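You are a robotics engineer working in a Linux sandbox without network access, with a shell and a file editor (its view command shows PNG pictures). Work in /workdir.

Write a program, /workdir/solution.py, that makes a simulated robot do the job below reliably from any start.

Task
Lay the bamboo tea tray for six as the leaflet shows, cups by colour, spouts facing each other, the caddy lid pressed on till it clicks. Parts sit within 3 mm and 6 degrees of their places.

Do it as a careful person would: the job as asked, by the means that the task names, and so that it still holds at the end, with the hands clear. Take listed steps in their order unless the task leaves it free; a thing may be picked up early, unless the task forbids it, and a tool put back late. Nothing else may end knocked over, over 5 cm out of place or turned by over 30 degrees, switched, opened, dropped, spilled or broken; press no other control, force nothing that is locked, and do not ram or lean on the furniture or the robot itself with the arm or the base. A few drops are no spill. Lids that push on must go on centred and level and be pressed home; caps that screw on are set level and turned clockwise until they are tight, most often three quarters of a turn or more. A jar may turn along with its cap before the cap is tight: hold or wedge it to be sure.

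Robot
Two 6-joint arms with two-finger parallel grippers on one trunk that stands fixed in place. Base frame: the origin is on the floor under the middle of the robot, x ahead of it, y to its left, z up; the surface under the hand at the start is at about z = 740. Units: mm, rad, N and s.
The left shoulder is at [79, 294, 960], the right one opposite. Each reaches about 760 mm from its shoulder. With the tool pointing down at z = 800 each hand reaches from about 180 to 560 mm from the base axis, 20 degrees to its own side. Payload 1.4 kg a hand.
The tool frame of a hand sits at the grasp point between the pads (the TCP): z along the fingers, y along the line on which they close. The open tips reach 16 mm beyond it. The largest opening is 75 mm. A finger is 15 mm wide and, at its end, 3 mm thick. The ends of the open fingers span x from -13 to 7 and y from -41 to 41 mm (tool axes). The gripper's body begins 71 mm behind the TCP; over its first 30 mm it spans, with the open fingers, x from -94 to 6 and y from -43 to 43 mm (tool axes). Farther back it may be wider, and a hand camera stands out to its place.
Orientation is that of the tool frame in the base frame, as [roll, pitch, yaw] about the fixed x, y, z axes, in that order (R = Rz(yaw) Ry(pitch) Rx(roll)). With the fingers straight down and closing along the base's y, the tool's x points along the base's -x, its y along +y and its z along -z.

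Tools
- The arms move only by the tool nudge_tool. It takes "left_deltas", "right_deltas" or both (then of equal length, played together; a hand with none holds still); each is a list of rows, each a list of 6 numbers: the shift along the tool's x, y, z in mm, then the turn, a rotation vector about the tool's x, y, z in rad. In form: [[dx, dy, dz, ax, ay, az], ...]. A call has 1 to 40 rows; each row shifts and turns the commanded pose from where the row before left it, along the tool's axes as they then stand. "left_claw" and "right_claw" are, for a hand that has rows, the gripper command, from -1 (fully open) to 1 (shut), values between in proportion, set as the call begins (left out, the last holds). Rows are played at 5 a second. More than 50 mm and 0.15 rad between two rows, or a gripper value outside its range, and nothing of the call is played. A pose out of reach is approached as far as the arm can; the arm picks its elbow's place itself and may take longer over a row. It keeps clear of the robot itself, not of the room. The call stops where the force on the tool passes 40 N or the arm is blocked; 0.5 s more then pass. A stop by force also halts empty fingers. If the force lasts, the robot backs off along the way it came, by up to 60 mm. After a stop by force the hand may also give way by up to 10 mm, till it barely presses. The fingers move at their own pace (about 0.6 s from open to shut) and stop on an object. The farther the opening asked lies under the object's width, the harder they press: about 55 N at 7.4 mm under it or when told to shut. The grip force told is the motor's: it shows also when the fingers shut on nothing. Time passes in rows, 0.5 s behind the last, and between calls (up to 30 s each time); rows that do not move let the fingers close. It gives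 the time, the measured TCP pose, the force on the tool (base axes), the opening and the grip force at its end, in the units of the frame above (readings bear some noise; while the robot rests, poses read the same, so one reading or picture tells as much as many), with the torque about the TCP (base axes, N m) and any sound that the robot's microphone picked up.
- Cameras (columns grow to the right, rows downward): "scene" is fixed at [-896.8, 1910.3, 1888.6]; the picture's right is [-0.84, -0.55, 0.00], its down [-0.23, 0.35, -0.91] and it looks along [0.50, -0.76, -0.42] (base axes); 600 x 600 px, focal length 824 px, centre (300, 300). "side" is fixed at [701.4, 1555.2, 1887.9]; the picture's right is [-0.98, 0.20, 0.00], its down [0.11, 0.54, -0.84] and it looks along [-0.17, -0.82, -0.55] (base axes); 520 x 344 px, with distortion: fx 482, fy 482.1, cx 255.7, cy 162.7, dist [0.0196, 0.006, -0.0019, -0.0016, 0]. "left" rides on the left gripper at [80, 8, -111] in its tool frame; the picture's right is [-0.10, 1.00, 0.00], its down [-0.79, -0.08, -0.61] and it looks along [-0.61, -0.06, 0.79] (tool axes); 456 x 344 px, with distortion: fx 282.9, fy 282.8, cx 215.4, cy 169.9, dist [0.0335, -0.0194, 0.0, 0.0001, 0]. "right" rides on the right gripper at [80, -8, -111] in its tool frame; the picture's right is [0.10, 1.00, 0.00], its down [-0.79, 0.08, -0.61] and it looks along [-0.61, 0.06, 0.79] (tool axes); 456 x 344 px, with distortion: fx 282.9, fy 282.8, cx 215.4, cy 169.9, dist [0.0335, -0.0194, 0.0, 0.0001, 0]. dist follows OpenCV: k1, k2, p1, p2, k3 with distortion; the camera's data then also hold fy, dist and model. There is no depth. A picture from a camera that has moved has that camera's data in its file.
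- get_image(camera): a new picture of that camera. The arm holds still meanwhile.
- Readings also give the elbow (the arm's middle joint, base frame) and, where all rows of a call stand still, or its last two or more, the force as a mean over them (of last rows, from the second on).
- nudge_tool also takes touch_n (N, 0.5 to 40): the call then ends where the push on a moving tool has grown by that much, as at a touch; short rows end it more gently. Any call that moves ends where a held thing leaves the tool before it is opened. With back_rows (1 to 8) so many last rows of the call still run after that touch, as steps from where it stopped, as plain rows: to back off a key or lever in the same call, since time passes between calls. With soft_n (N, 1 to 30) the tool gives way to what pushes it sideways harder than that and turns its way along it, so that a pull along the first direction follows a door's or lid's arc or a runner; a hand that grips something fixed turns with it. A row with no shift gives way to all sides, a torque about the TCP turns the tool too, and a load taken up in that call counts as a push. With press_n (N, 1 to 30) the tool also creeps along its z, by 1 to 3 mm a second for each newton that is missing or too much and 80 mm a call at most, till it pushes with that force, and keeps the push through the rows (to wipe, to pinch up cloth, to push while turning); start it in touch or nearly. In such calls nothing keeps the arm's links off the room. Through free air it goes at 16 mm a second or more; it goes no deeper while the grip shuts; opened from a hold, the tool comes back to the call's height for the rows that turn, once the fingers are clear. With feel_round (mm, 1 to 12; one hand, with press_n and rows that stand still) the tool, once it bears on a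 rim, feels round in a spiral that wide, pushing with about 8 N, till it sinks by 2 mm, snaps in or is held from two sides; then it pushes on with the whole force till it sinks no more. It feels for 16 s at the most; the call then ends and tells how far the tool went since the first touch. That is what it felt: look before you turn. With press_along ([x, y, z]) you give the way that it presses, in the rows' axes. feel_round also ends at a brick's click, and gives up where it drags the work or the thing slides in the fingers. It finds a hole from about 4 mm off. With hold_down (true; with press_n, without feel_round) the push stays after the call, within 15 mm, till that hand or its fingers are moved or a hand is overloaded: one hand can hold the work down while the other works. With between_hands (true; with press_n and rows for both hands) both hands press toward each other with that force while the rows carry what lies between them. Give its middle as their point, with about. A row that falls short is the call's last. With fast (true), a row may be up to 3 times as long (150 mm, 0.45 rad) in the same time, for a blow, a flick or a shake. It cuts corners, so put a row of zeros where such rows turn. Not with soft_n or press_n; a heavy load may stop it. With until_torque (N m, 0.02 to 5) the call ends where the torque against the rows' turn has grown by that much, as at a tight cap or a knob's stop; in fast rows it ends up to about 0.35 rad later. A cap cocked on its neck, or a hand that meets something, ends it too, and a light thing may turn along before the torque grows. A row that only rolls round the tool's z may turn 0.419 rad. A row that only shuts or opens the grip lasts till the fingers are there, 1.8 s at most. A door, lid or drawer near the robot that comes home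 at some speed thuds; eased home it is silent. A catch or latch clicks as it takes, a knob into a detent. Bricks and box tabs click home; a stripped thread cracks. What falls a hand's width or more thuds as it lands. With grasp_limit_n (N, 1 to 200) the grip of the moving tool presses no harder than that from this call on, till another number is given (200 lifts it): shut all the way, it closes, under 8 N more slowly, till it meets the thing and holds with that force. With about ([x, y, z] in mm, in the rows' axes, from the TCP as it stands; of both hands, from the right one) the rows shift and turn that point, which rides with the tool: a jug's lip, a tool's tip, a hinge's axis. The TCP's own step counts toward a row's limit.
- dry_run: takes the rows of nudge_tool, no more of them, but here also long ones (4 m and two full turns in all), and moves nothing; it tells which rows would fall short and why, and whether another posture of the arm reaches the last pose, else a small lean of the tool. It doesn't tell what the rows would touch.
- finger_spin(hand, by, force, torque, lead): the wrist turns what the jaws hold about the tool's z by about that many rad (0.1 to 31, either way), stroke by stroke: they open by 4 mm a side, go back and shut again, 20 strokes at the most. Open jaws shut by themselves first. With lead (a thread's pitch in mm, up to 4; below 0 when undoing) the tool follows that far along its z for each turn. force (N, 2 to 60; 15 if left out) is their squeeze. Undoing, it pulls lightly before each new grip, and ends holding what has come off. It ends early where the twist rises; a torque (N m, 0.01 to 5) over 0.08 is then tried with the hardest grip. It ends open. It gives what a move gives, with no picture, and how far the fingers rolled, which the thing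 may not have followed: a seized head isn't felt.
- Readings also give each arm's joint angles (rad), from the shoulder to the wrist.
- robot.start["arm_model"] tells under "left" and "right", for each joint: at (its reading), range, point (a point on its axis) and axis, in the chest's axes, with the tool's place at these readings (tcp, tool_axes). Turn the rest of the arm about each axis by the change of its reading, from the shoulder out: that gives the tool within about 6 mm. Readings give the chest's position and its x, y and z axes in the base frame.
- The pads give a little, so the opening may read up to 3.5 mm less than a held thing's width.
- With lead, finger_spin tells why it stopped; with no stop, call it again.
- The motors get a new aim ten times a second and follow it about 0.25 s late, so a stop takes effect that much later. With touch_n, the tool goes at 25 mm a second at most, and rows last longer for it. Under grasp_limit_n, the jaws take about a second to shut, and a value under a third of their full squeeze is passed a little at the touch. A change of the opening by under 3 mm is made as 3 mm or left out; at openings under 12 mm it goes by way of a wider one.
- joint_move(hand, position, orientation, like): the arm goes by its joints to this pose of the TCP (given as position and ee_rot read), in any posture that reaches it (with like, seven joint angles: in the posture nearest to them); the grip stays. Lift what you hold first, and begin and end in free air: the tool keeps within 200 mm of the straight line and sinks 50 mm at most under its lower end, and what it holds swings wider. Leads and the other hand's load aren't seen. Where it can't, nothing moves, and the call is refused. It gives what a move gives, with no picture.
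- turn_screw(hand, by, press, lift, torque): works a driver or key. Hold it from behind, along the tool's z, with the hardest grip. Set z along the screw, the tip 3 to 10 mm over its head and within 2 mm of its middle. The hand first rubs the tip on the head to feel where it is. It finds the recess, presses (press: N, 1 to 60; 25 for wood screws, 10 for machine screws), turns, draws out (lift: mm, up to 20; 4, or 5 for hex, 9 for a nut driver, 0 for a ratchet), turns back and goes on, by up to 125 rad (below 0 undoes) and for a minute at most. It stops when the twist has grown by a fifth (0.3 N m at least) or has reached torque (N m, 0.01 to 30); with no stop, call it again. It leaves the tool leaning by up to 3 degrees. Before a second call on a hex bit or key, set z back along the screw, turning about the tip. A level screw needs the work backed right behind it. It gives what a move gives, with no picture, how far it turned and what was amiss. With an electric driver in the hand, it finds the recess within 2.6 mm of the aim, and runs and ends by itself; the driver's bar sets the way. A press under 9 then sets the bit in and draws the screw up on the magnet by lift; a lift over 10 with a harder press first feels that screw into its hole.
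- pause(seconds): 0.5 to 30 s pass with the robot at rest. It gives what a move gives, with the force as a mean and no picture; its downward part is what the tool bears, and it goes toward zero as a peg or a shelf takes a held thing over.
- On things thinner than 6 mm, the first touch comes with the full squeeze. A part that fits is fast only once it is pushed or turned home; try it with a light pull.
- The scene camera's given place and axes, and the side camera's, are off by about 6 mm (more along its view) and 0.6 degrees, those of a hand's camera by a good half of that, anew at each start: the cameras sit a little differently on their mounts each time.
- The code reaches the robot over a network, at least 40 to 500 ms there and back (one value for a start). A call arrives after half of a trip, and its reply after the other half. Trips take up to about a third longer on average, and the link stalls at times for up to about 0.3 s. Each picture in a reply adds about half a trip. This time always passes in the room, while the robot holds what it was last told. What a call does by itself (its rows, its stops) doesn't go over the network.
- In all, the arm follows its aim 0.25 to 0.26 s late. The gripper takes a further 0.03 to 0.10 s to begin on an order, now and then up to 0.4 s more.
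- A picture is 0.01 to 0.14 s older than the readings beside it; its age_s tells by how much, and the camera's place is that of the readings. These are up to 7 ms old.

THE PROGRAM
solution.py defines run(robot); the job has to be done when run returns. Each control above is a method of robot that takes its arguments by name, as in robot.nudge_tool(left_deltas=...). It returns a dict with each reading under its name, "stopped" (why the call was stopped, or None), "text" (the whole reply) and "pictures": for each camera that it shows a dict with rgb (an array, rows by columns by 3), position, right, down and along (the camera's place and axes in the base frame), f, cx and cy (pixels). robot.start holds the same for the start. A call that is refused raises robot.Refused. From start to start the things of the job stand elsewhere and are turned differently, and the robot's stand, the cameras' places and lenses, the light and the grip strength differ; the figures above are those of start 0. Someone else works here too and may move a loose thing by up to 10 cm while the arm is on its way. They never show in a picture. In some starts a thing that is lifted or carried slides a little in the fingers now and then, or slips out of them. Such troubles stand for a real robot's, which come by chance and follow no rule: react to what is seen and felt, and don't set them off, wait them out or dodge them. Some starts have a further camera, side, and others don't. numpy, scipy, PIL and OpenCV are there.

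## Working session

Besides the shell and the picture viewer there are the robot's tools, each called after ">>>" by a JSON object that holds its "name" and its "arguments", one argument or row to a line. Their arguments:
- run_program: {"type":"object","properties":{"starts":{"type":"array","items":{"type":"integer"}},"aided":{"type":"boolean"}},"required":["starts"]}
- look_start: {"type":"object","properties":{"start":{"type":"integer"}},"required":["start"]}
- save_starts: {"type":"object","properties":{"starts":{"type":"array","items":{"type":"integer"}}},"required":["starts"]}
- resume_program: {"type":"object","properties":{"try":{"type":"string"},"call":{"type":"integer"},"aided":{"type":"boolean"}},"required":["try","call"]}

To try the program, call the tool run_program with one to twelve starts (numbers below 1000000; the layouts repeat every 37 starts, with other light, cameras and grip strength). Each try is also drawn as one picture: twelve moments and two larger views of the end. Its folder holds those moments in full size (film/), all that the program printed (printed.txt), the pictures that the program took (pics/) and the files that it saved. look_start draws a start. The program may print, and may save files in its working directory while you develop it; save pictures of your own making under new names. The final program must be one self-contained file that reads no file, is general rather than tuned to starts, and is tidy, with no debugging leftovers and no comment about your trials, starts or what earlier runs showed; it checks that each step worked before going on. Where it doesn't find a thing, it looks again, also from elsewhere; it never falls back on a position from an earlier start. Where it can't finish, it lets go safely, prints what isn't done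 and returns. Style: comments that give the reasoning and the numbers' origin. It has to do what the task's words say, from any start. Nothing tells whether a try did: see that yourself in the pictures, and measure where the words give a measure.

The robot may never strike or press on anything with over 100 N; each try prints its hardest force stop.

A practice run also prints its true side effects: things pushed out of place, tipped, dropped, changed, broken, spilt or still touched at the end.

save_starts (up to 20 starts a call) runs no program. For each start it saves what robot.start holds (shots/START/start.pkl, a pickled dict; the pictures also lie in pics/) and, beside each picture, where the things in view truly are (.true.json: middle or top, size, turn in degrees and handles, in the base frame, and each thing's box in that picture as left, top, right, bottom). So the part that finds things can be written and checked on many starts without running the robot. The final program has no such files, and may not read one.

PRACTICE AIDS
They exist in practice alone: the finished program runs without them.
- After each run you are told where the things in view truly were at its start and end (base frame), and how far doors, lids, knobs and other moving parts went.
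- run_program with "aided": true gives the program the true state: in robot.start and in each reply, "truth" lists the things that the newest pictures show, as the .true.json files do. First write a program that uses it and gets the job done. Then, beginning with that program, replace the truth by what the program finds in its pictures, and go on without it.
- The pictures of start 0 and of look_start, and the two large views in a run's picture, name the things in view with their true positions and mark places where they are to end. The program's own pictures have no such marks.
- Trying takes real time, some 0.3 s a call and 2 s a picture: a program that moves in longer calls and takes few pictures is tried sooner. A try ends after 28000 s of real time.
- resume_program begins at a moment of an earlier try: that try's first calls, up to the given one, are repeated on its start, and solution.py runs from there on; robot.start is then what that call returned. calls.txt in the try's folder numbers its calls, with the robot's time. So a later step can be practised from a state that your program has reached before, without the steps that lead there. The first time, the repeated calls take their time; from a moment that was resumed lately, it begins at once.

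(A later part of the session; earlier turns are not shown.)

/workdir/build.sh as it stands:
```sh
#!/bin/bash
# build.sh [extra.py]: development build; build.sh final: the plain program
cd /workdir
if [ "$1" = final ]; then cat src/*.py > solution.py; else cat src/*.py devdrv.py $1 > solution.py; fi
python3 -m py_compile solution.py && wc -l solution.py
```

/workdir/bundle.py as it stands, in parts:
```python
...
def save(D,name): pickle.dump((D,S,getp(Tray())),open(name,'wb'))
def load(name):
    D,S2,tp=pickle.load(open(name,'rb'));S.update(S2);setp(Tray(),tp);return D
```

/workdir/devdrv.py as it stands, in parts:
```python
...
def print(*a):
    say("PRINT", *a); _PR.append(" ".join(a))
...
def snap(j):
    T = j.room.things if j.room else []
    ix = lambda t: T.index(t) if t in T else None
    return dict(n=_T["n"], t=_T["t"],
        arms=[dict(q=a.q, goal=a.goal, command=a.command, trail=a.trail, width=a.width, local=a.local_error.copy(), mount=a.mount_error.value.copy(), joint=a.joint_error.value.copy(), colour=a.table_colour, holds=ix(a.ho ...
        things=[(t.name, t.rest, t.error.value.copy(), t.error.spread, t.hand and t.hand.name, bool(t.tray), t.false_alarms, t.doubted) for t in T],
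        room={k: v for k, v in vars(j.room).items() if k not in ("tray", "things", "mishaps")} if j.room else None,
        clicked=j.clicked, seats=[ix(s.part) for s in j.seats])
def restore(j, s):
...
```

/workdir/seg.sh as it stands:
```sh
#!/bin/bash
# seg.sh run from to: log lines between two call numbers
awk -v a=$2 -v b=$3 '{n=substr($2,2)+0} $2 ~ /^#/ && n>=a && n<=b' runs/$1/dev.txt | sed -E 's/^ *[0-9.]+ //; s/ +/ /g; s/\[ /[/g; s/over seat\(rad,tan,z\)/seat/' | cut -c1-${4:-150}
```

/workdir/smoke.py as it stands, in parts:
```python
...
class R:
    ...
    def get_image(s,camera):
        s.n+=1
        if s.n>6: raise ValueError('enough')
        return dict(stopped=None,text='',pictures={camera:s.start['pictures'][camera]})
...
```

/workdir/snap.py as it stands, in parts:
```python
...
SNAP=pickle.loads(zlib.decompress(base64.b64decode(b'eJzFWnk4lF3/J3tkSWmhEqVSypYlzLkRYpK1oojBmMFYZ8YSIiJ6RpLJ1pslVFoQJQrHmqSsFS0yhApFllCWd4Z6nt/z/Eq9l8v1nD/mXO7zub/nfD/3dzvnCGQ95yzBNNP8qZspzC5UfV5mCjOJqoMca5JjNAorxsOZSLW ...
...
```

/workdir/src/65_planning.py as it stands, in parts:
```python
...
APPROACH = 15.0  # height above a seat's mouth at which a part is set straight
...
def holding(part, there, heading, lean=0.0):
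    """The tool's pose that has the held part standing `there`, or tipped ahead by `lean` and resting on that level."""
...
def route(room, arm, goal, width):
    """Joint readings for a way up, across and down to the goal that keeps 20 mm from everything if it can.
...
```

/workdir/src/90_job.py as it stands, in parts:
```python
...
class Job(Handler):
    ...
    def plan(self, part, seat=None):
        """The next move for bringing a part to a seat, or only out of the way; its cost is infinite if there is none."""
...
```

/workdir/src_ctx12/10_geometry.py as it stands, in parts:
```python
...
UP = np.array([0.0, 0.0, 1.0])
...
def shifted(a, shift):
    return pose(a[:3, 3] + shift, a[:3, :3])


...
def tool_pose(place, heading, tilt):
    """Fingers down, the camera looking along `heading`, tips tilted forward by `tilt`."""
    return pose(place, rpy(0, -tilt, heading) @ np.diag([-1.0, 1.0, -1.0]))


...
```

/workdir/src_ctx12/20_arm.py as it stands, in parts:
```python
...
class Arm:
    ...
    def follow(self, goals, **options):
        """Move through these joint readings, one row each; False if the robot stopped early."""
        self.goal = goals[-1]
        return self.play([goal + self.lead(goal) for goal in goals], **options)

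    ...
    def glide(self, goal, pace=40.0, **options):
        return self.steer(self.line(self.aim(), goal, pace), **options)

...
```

View /workdir/v/a.png

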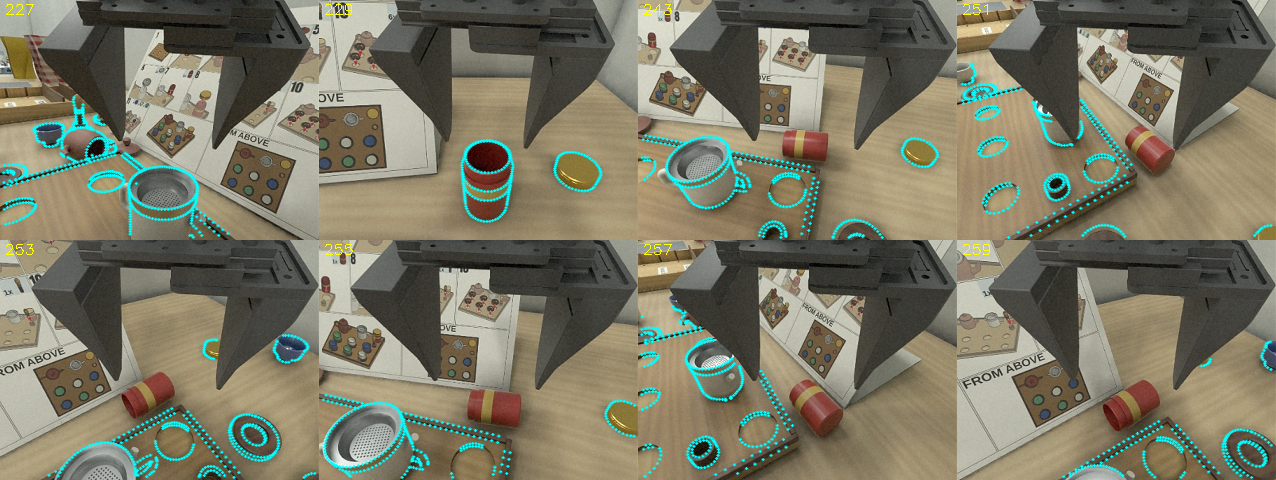

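```bash
cd /workdir; grep -E "^ *(25[89]|26[0-9]|27[01]) " runs/031_start42/calls.txt | tr '\n' ';'; cat mksnap.py; python3 - <<'E'
import pickle
L=pickle.load(open('/workdir/runs/031_start42/log.pkl','rb'))
print([(k,e['before']['n']) for k,e in enumerate(e for e in L if e['kind']=='fill')])
E
```

```text
258 562.5 s nudge_tool;259 562.9 s get_image;260 567.8 s nudge_tool;261 568.1 s get_image;262 571.6 s nudge_tool;263 574.6 s nudge_tool;264 577.7 s nudge_tool;265 579.4 s nudge_tool;266 581.1 s nudge_tool;267 582.5 s nudge_tool;268 583.8 s nudge_tool;269 585.5 s nudge_tool;270 587.7 s nudge_tool;271 621.4 s nudge_tool;# mksnap.py run look_n|fill:seat [extra.py]  -> snap.py (embeds the snapshot)
import sys,pickle,base64,zlib
L=pickle.load(open(f'/workdir/runs/{sys.argv[1]}/log.pkl','rb'))
if sys.argv[2].startswith('fill:'): s=[e['before'] for e in L if e['kind']=='fill' and e['seat']==int(sys.argv[2][5:])][0]
else: s=[e['after'] for e in L if e['kind']=='look' and 'after' in e and e['after']['n']==int(sys.argv[2])][0]
print('call',s['n'])
open('/workdir/snap.py','w').write('import base64,zlib\nSNAP=pickle.loads(zlib.decompress(base64.b64decode(%r)))\n_T["n"]=SNAP["n"]\n'%base64.b64encode(zlib.compress(pickle.dumps(s)))+''.join(open(f).read() for f in sys.argv[3:]))
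[(0, 49), (1, 75), (2, 83), (3, 99), (4, 131), (5, 131), (6, 156), (7, 173), (8, 197), (9, 227), (10, 259), (11, 270), (12, 305), (13, 372), (14, 376), (15, 385), (16, 427), (17, 462), (18, 465), (19, 483), (20, 518), (21, 552), (22, 601), (23, 620), (24, 659), (25, 681), (26, 759), (27, 782), (28, 822), (29, 854), (30, 862)]
```

```bash
cd /workdir; cat > ex29.py <<'E'
def DEV(j):
    restore(j,SNAP); L,R=j.arms; part=R.holds
    L.glide(tool_pose([400,140,900],-1.35,0.75))
    def pic(): j.robot.get_image(camera="left")
    pic()
    m=j.plan(part,j.seats[5]); goal=shifted(holding(part,m.spot,m.heading,m.lean),APPROACH*UP)
    way=route(j.room,R,goal,R.width)
    for k in range(0,len(way),2):
        R.follow(way[k:k+2]); pic()
E
python3 - <<'E'
import pickle,base64,zlib
L=pickle.load(open('/workdir/runs/031_start42/log.pkl','rb'))
s=[e for e in L if e['kind']=='fill'][11]['before']
open('/workdir/snap.py','w').write('import base64,zlib\nSNAP=pickle.loads(zlib.decompress(base64.b64decode(%r)))\n_T["n"]=SNAP["n"]\n'%base64.b64encode(zlib.compress(pickle.dumps(s)))+open('/workdir/ex29.py').read())
E
./build.sh snap.py
```

```text
2622 solution.py
```

>>> {"name": "resume_program", "arguments": {
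  "try": "031_start42",
  "call": 270
}}

```text
start 42: the program ran to its end; ended at 639 s after 20 calls; force stops 0; side effects: tea caddy is still touched; picture: runs/032_start42/film.png
truly, at the start (base frame, mm): bamboo tea tray middle [375.0, -105.0, 759.0], turned -90.0 degrees; cup stand middle [275.0, 101.0, 748.0], turned -80.0 degrees; green tea cup middle [360.0, -388.0, 758.0], turned 177.0 degrees; cup stand middle [249.0, -328.0, 748.0], turned -4.0 degrees; white tea cup middle [327.0, 174.0, 758.0], turned -91.0 degrees; cup stand middle [369.0, 99.0, 748.0], turned -94.0 degrees; blue tea cup middle [510.0, -498.0, 758.0], turned 90.0 degrees; cup stand middle [345.0, -313.0, 748.0], turned -90.0 degrees; blue tea cup middle [433.0, 190.0, 758.0], turned -83.0 degrees; cup stand middle [580.0, 260.0, 748.0], turned 3.0 degrees; green tea cup middle [241.0, -419.0, 758.0], turned -58.0 degrees; cup stand middle [433.0, -310.0, 748.0], turned -101.0 degrees; white tea cup middle [229.0, 190.0, 758.0], turned -85.0 degrees; clay teapot middle [357.0, 280.0, 771.0], turned 3.0 degrees; tea infuser middle [234.0, 324.0, 762.0], turned -94.0 degrees; teapot lid middle [500.0, 95.0, 755.0], turned -82.0 degrees
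truly, at the end (base frame, mm): bamboo tea tray middle [375.0, -105.0, 759.0], turned -90.0 degrees; cup stand middle [275.0, 101.0, 748.0], turned -80.0 degrees; green tea cup middle [360.0, -388.0, 758.0], turned 177.0 degrees; cup stand middle [249.0, -328.0, 748.0], turned -4.0 degrees; white tea cup middle [324.0, 176.0, 758.0], turned -86.0 degrees; cup stand middle [347.0, 77.0, 748.0], turned 84.0 degrees; blue tea cup middle [510.0, -498.0, 758.0], turned 90.0 degrees; cup stand middle [345.0, -313.0, 748.0], turned -90.0 degrees; blue tea cup middle [434.0, 191.0, 758.0], turned -84.0 degrees; cup stand middle [580.0, 260.0, 748.0], turned 3.0 degrees; green tea cup middle [241.0, -419.0, 758.0], turned -58.0 degrees; cup stand middle [432.0, -314.0, 748.0], turned -99.0 degrees; white tea cup middle [229.0, 190.0, 758.0], turned -85.0 degrees; clay teapot middle [467.0, 88.0, 769.0], turned -160.0 degrees; tea infuser middle [234.0, 324.0, 762.0], turned -94.0 degrees; teapot lid middle [540.0, 72.0, 755.0], turned -84.0 degrees
t=638 troubles -1 []
```

```bash
cd /workdir; ls runs/032_start42/ runs/032_start42/pics; wc -l src/*.py; cat runs/032_start42/printed.txt | tail -30
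```

```text
runs/032_start42/:
calls.txt
dev.txt
film
film.png
log.pkl
pics
printed.txt
solution.py

runs/032_start42/pics:
311_left.json
311_left.png
314_left.json
314_left.png
316_left.json
316_left.png
318_left.json
318_left.png
320_left.json
320_left.png
322_left.json
322_left.png
324_left.json
324_left.png
326_left.json
326_left.png
328_left.json
328_left.png
330_left.json
330_left.png
   118 src/10_geometry.py
   272 src/20_arm.py
   230 src/30_shapes.py
    66 src/35_parts.py
   246 src/40_seeing.py
   114 src/50_calibrating.py
   297 src/55_finding.py
   143 src/60_room.py
   251 src/65_planning.py
   307 src/70_watching.py
   267 src/80_handling.py
   190 src/90_job.py
  2501 total
t=638 troubles -1 []
```

```bash
cd /workdir; rm -f v/a.png; python3 -c "
from PIL import Image
import glob
fs=sorted(glob.glob('runs/032_start42/pics/*_left.png'))
W=Image.new('RGB',(456*4,344*3))
for i,f in enumerate(fs):
    W.paste(Image.open(f),((i%4)*456,(i//4)*344))
W.save('v/a.png')
"; cat runs/032_start42/dev.txt | tail -30
```

```text
 591.6 #271   move 15 sh 0.19 steer err [0.1 0.7 1. ] turn 4
 591.6 #272 PLAN caddy [ 554.5 -256.9  807.4] held right cost 8.3 tilt -0.30 via [319.6 -59.4 761.9] lean -0.29 
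 623.4 #273   move 2 sh 1.22 steer err [ -4.3  -2.1 -11.2] turn 23
 625.4 #275   move 2 sh 1.22 steer err [ -4.2  -2.4 -14.3] turn 25
 627.2 #277   move 2 sh 1.12 steer err [-2.6 -0.1 -5.2] turn 12
 629.0 #279   move 2 sh 0.90 steer err [-0.1  0.1 -4.5] turn 5
 630.8 #281   move 2 sh 0.70 steer err [ 0.5 -1.2 -0.4] turn 12
 632.6 #283   move 2 sh 0.57 steer err [ 1.6 -1.6 -1. ] turn 12
 634.4 #285   move 2 sh 0.49 steer err [ 0.5 -1.8 -1.8] turn 15
 636.2 #287   move 2 sh 0.47 steer err [ 1.3 -2.1 -3.2] turn 16
 638.0 #289   move 2 sh 0.45 steer err [ 1.5 -3.4 -2.3] turn 20
```

View /workdir/v/a.png

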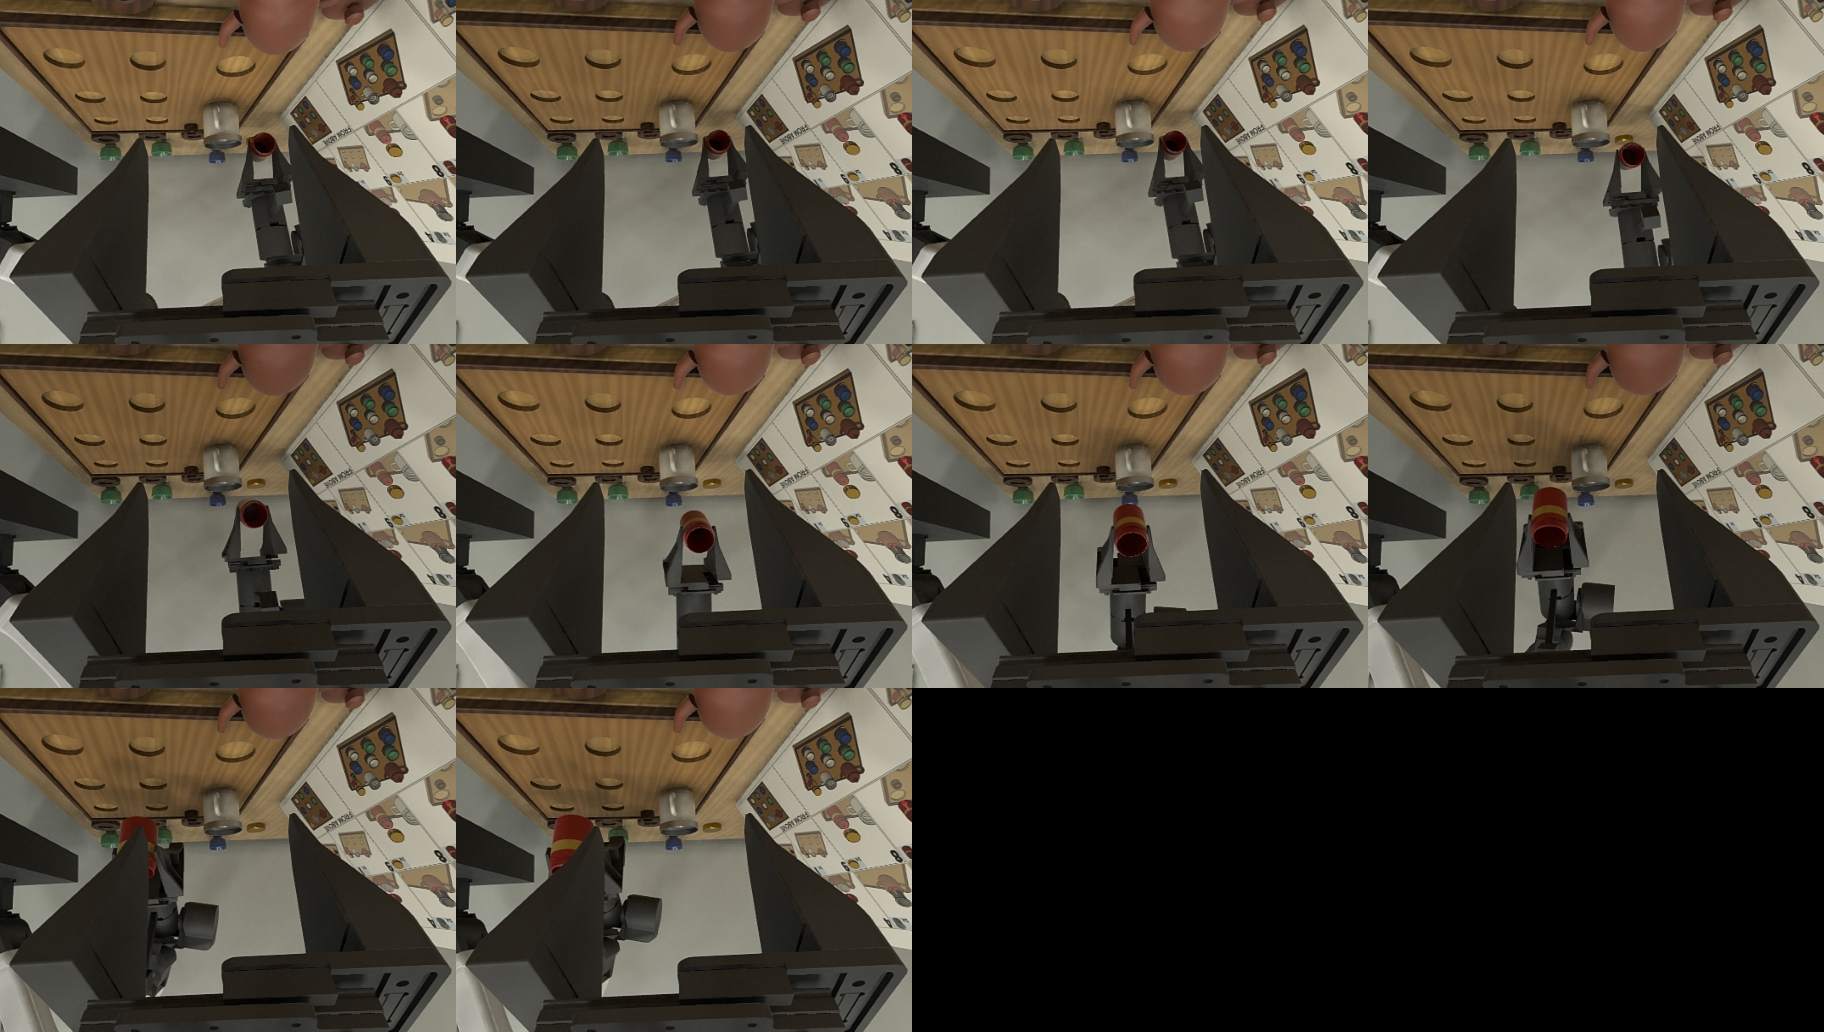

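```bash
cd /workdir; ./seg.sh 031_start42 268 280 220; cat src/20_arm.py
```

```text
#268 move 2 sh 1.25 step err [-1.4 -0.8 -3.9] turn 18
#268 lower -1.6
#269 grip 0 -> 43.1 force [-2.9 0.3 1.1]
#270 move 7 sh 1.24 steer err [-1.6 -0.6 -4.5] turn 20
#270 PLAN caddy [554.5 -256.9 807.4] held right cost 8.3 tilt -0.30 via [319.6 -59.4 761.9] lean -0.29 
#271 move 14 sh 0.45 steer err [0.7 -2. -2.8] turn 19
#273 PAUSE
#275 PAUSE
#277 PAUSE
#278 look tool[-5.7 -0.7 -1.5] held[-0. 0.7 -0.3][-0.2 -0.7 -0.8] sup 124/160 tray 156/198 ['stand']
#279 move 7 sh 0.65 steer err [-0.2 -1.1 -4.1] turn 8
#280 move 3 sh 0.66 step err [0.8 -1.3 -2.1] turn 7
# ---------------------------------------------------------------------------
# The arms. Joint vectors are (azimuth, shoulder, elbow, pitch, side, roll).
# ---------------------------------------------------------------------------

# Link lengths, from robot.start["arm_model"].
SHOULDER_OUT, UPPER_ARM, FOREARM, WRIST_LINK, FOREARM_KINK = 20.0, 264.0, 252.2, 74.0, 0.24
WRIST_IN_TOOL = np.array([-44.0, 0.0, -166.3])
# The joints' ranges, less a margin for their zero errors and for friction.
JOINT_LOW = np.array([-2.0, -1.0, 0.58, -1.40, -1.30, -1.90])
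JOINT_HIGH = np.array([2.0, 1.9, 2.90, 1.44, 1.30, 1.90])
# The azimuth has this much play to either side of its reading (seen in pictures).
BACKLASH = 0.0028
# How far a joint's command leads before friction lets it move, measured with
# slow steps to and fro. The shoulder's share grows with the load on it.
FRICTION = np.array([0.0040 + BACKLASH, 0.0155, 0.0080, 0.0065, 0.0065, 0.0065])
TURNING = 0.001  # a joint's lead changes sides while its goal turns back by twice this
# After this long a way in one direction a joint trails its command evenly; it then ends within 0.6 mm.
RUN_UP = np.array([0.009, 0.015, 0.009, 0.008, 0, 0])
# N mm for a radian between command and joint, from the force read while pressing on something firm.
STIFFNESS = np.array([80, 80, 80, 10, 10, 10]) * 1000.0
# What the readings leave out, as means and spreads over calibrations of both arms:
# six zero errors, the sag of shoulder, elbow and wrist, the base's shift and lean.
ERROR_MEAN = np.array([0, 0.008, -0.003, 0.016, 0.004, 0, 0.004, 0.035, 0.011, -0.008, -2.2, 0, -2.6, 0, -0.0145])
ERROR_SPREAD = [0.003, 0.007, 0.003, 0.035, 0.025, 0.045, 0.004, 0.018, 0.003, 0.003, 1, 1.5, 1.5, 0.003, 0.006]
PLATFORM = np.array([172.0, 470.0, 840.0])  # front, half width and top of the plate that bears the arms
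OPENING = 75.0
ORIGIN = np.zeros(3)


class Arm:
    """One arm: its kinematics, their calibration, and moves that allow for friction."""

    def __init__(self, robot, name):
        self.robot, self.name = robot, name
        self.sign = 1 if name == "left" else -1
        self.base = np.array([60.0, 300.0 * self.sign, 960.0])
        # The camera's place in the tool frame, as the robot reports it.
        self.told_mount = pose([80.4, 7.9 * self.sign, -110.75 - 0.85 * self.sign],
                               rpy(-0.6587, 0, math.pi / 2 + 0.0976 * self.sign))
        self.mount_error = Unknown([3.0, 2.5, 3.5, 0.004, 0.004, 0.004])
        self.joint_error = Unknown(ERROR_SPREAD)
        self.local_error = np.zeros(9)  # what the latest picture added to these: six joint errors and a shift
        self.park = tool_pose([270, 370 * self.sign, 960], 0, 0.1)  # out of the other arm's way, clear of the wall
        self.holds = None
        self.table_colour = None  # as this hand's camera renders it
        self.clicked = False  # a catch was heard during one of its moves
        self.take_reading(robot.start, None)
        self.told_eye = apply(inverse(self.reading), robot.start["pictures"][name]["position"])
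        self.start_afresh()

    def forward(self, q):
        azimuth, shoulder, elbow, pitch, side, roll = q
        upper = math.pi / 2 - shoulder
        fore = upper - elbow + FOREARM_KINK
        tilt = math.pi - shoulder - elbow - pitch
        out = (SHOULDER_OUT + UPPER_ARM * math.cos(upper) + FOREARM * math.cos(fore)
               + WRIST_LINK * math.sin(tilt))
        up = UPPER_ARM * math.sin(upper) + FOREARM * math.sin(fore) - WRIST_LINK * math.cos(tilt)
        axes = (rot([0, 0, azimuth]) @ rot([0, -tilt, 0]) @ rot([side, 0, 0])
                @ rot([0, 0, -roll])) * [-1, 1, -1]
        wrist = self.base + [out * math.cos(azimuth), out * math.sin(azimuth), up]
        return pose(wrist - axes @ WRIST_IN_TOOL, axes)

    def joints(self, tool):
        """Inverse kinematics; beyond the reach the elbow comes out straight."""
        x, y, z = tool[:3, 3] + tool[:3, :3] @ WRIST_IN_TOOL - self.base
        azimuth = math.atan2(y, x)
        cos, sin = math.cos(azimuth), math.sin(azimuth)
        (bx, by, bz), (fx, fy, fz) = tool[:3, 0], tool[:3, 2]
        side = math.asin(max(-1.0, min(1.0, fy * cos - fx * sin)))
        tilt = math.atan2(fx * cos + fy * sin, -fz)
        out = math.hypot(x, y) - WRIST_LINK * math.sin(tilt) - SHOULDER_OUT
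        up = z + WRIST_LINK * math.cos(tilt)
        bend = math.acos(max(-1.0, min(1.0, (out * out + up * up - UPPER_ARM ** 2 - FOREARM ** 2)
                                       / (2 * UPPER_ARM * FOREARM))))
        shoulder = math.pi / 2 - math.atan2(up, out) - math.atan2(
            FOREARM * math.sin(bend), UPPER_ARM + FOREARM * math.cos(bend))
        elbow = bend + FOREARM_KINK
        ahead = -(bx * cos + by * sin) * math.cos(tilt) - bz * math.sin(tilt)
        roll = math.atan2((by * cos - bx * sin) / max(math.cos(side), 1e-6), ahead)
        return np.array([azimuth, shoulder, elbow, math.pi - tilt - shoulder - elbow, side, roll])

    def reaches(self, tool, margin=0.0):
        q = self.joints(inverse(self.footing()) @ tool)
        return bool(np.all(q > JOINT_LOW + margin) and np.all(q < JOINT_HIGH - margin))

    def error_at(self, q):
        """True joint angles minus read ones: zero errors, and sag in step with the weight's lever."""
        error = ERROR_MEAN + self.joint_error.value
        fore = math.sin(q[1] + q[2] - FOREARM_KINK)
        hand = math.sin(q[1] + q[2] + q[3])
        loads = [math.sin(q[1]) + 0.6 * fore + 0.2 * hand - 1.0, fore + 0.3 * hand - 1.0,
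                 hand - 0.3, math.sin(q[4])]
        return error[:6] + np.concatenate([[-0.3 * error[4]], error[6:10] * loads, [0]])

    def footing(self):
        """The error of the arm's base. The wrist's zero errors hardly move the tips of
        a hand in its usual posture: each comes with a shift that makes up for it."""
        error = ERROR_MEAN + self.joint_error.value
        lean = rot([error[13], error[14], 0])
        shift = error[10:13] + [229 * error[3], -43 * error[4] - 25 * error[5], 0]
        return pose(self.base + shift - lean @ self.base, lean)

    def mount(self):
        error = self.mount_error.value
        return pose(self.told_mount[:3, 3] + error[:3], rot(error[3:]) @ self.told_mount[:3, :3])

    def tool_at(self, q, local_error=None):
        error = self.local_error if local_error is None else local_error
        return shifted(self.footing() @ self.forward(q + self.error_at(q) + error[:6]), error[6:])

    def tool(self):
        """Where the tool truly is, as far as is known."""
        return self.tool_at(self.q)

    def reading_for(self, tool):
        true = self.joints(inverse(self.footing()) @ shifted(tool, -self.local_error[6:])) - self.local_error[:6]
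        return true - self.error_at(true - self.error_at(true))

    def take_reading(self, reply, came_from):
        """Note a reply; within its play the azimuth stays toward where it `came_from`."""
        self.reading = pose(reply[self.name + "_position"], rpy(*reply[self.name + "_ee_rot"]))
        self.q = self.joints(self.reading)
        if came_from is not None:
            self.q[0] += np.clip(came_from - self.q[0], -BACKLASH, BACKLASH)
        self.width = reply[self.name + "_width"]
        self.force = np.array(reply[self.name + "_wrist_force"])

    def start_afresh(self):
        """The robot's commanded pose can't be read; at the start and after a stop it lies near the arm."""
        self.goal = self.trail = self.q  # the readings that the command is to bring about, and a little behind them
        self.command = self.forward(self.q)

    def lead(self, goal):
        """How far each joint's command has to lead this goal, toward the side to which it last turned."""
        self.trail = np.clip(self.trail, goal - TURNING, goal + TURNING)
        load = [1, 0.6 + 0.7 * math.sin(max(goal[1], 0.0)), 1, 1, 1, 1]
        return FRICTION * load * (goal - self.trail) / TURNING

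    def play(self, commands, **options):
        """Send commanded joint vectors as rows; False if the robot stopped early."""
        rows, azimuth = [], self.q[0]
        for command in commands:
            # Drawn along on a longer leash than the true one, this ends on the side the joint came from.
            azimuth = np.clip(azimuth, command[0] - 0.012, command[0] + 0.012)
            start, goal = self.command, self.forward(command)
            step = inverse(start) @ goal
            parts = 1 + int(max(np.linalg.norm(step[:3, 3]) / 49, np.linalg.norm(turn_of(step[:3, :3])) / 0.147))
            for between in [blend(start, goal, (i + 1) / parts) for i in range(parts - 1)] + [goal]:
                step, self.command = inverse(self.command) @ between, between
                rows.append([*step[:3, 3].tolist(), *turn_of(step[:3, :3]).tolist()])
        return all(self.send(rows[first:first + 40], azimuth, **options) for first in range(0, len(rows), 40))

    def send(self, rows, came_from, claw=None, **options):
        if claw is not None:
            options[self.name + "_claw"] = claw
        try:
            reply = self.robot.nudge_tool(**{self.name + "_deltas": rows}, **options)
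        except self.robot.Refused:
            self.start_afresh()
            return False
        self.take_reading(reply, came_from)
        self.clicked |= "snap" in reply["text"] or "click" in reply["text"]
        completed = not reply["stopped"] and "out of reach" not in reply["text"]
        if not completed:
            self.start_afresh()
        return completed

    def follow(self, goals, **options):
        """Move through these joint readings, one row each; False if the robot stopped early."""
        self.goal = goals[-1]
        return self.play([goal + self.lead(goal) for goal in goals], **options)

    def learn(self, point, hopped=False):
        """After a free move, put what the arm has missed its goal by down to the command.

        Up to 2.5 mm of a miss is the scatter of joints that stick and slip. A hop
        repeats a third of that the next time, and three quarters across the arm."""
        reached, meant = self.forward(self.q), self.forward(self.goal)
        miss, turn = apply(reached, point) - apply(meant, point), turn_of(meant[:3, :3].T @ reached[:3, :3])
        if not hopped and np.linalg.norm(turn) > 0.015:  # less is within the wrist's friction
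            self.command = self.command @ about(point, 0.7 * turn)
        shares = np.maximum(1 - 2.5 / max(np.linalg.norm(miss), 2.5), hopped * np.array([0.35, 0.75, 0.35]))
        axes = rot(self.q[0] * UP)
        self.command = shifted(self.command, axes @ (shares * (miss @ axes)))

    def steer(self, goals, **options):
        """Follow these goals through free air."""
        completed = self.follow(goals, **options)
        if completed:
            self.learn(self.foot())
        return completed

    def foot(self):
        """The middle of the held part's underside in the tool frame, or else the TCP."""
        return self.holds.pose(np.eye(4))[:3, 3] if self.holds else ORIGIN

    def aim(self):
        """Where the tool is meant to be."""
        return self.tool_at(self.goal)

    def line(self, start, goal, pace):
        """Joint readings for a straight move, at most `pace` mm a row."""
        turn = np.linalg.norm(turn_of(start[:3, :3].T @ goal[:3, :3]))
        length = max(np.linalg.norm(goal[:3, 3] - start[:3, 3]), 320 * turn)
        return [self.reading_for(blend(start, goal, share)) for share in paced(length, pace)]

    def glide(self, goal, pace=40.0, **options):
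        return self.steer(self.line(self.aim(), goal, pace), **options)

    def bringing(self, point, place):
        """The readings that bring a point of the tool frame to a place, with side and roll left as they are.

        Joints that rest add no scatter of their own, so this is the way to make fine moves."""
        ways = np.array([[1, 0, 0, 0, 0, 0], [0, 1, 0, -1, 0, 0], [0, 0, 1, -1, 0, 0]])
        q = self.goal
        for _ in range(4):
            here, *moved = [apply(self.tool_at(q + 1e-4 * way), point) for way in (0, *ways)]
            step = np.linalg.solve((moved - here).T / 1e-4, place - here)
            q = np.clip(q + step @ ways, JOINT_LOW - 0.1, JOINT_HIGH + 0.05)
        if np.linalg.norm(apply(self.tool_at(q), point) - place) > 1:
            raise Trouble("a place is out of the " + self.name + " arm's reach")
        return q

    def hop(self, point, place):
        """Bring a point of the tool frame down to a place from about 10 mm above it.

        Joints that would hardly turn on that way stick where they happen to be. Taken back by
        a run-up first, they come in from the same side each time and follow small corrections."""
        goal = self.bringing(point, place)
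        way = goal - self.bringing(point, place + 10 * UP)
        start = goal - np.where(way > 0.001, 1, -1) * np.maximum(np.abs(way), RUN_UP)
        distance = np.linalg.norm(apply(self.tool_at(start), point) - apply(self.aim(), point))
        goals = [self.goal + share * (start - self.goal) for share in paced(distance, 14) + [1]]
        self.trail = np.concatenate([self.trail[:4], goal[4:]])  # side and roll rest best without a lead
        completed = self.follow(goals + [start + share * (goal - start) for share in (0.25, 0.5, 0.7, 0.85, 0.95, 1)])
        if completed:
            self.learn(point, hopped=True)
        return completed

    def step(self, point, rise):
        """Move a point of the tool frame straight up or down by a few mm, where it may be in touch."""
        goal = self.bringing(point, apply(self.aim(), point) + rise * UP)
        return self.follow([self.goal + share * (goal - self.goal) for share in paced(abs(rise), 1.5 + abs(rise) / 5)])

    def push(self, point, force):
        """Press straight down with a point of the tool frame that already touches.

        Each joint's command leads by its share of the load over its stiffness. A command
        that only went down would push sideways too, as the wrist is far the softest."""
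        heights = np.array([apply(self.forward(self.goal + 1e-4 * way), point)[2] for way in (0, *np.eye(6))])
        command = self.goal - force * (heights[1:] - heights[0]) / 1e-4 / STIFFNESS
        return self.play([command, command])

    def grip(self, width, **options):
        """Set the fingers' opening with the arm's command at rest."""
        self.send([[0.0] * 6], self.q[0], claw_for(width), **options)


def paced(length, pace):
    """Shares of a way at the end of each row.

    The soft arm swings with a period of 0.5 to 0.8 s. It hardly overshoots if speed is gained and lost over that time."""
    rows = 1 + int(length / pace)
    easing = [0.2, 0.3, 0.3, 0.2] if length / rows > 5 else [1]
    return list(np.cumsum(np.convolve(np.ones(rows) / rows, easing)))


def claw_for(width):
    return float(np.clip(1 - 2 * width / OPENING, -1, 1))
```

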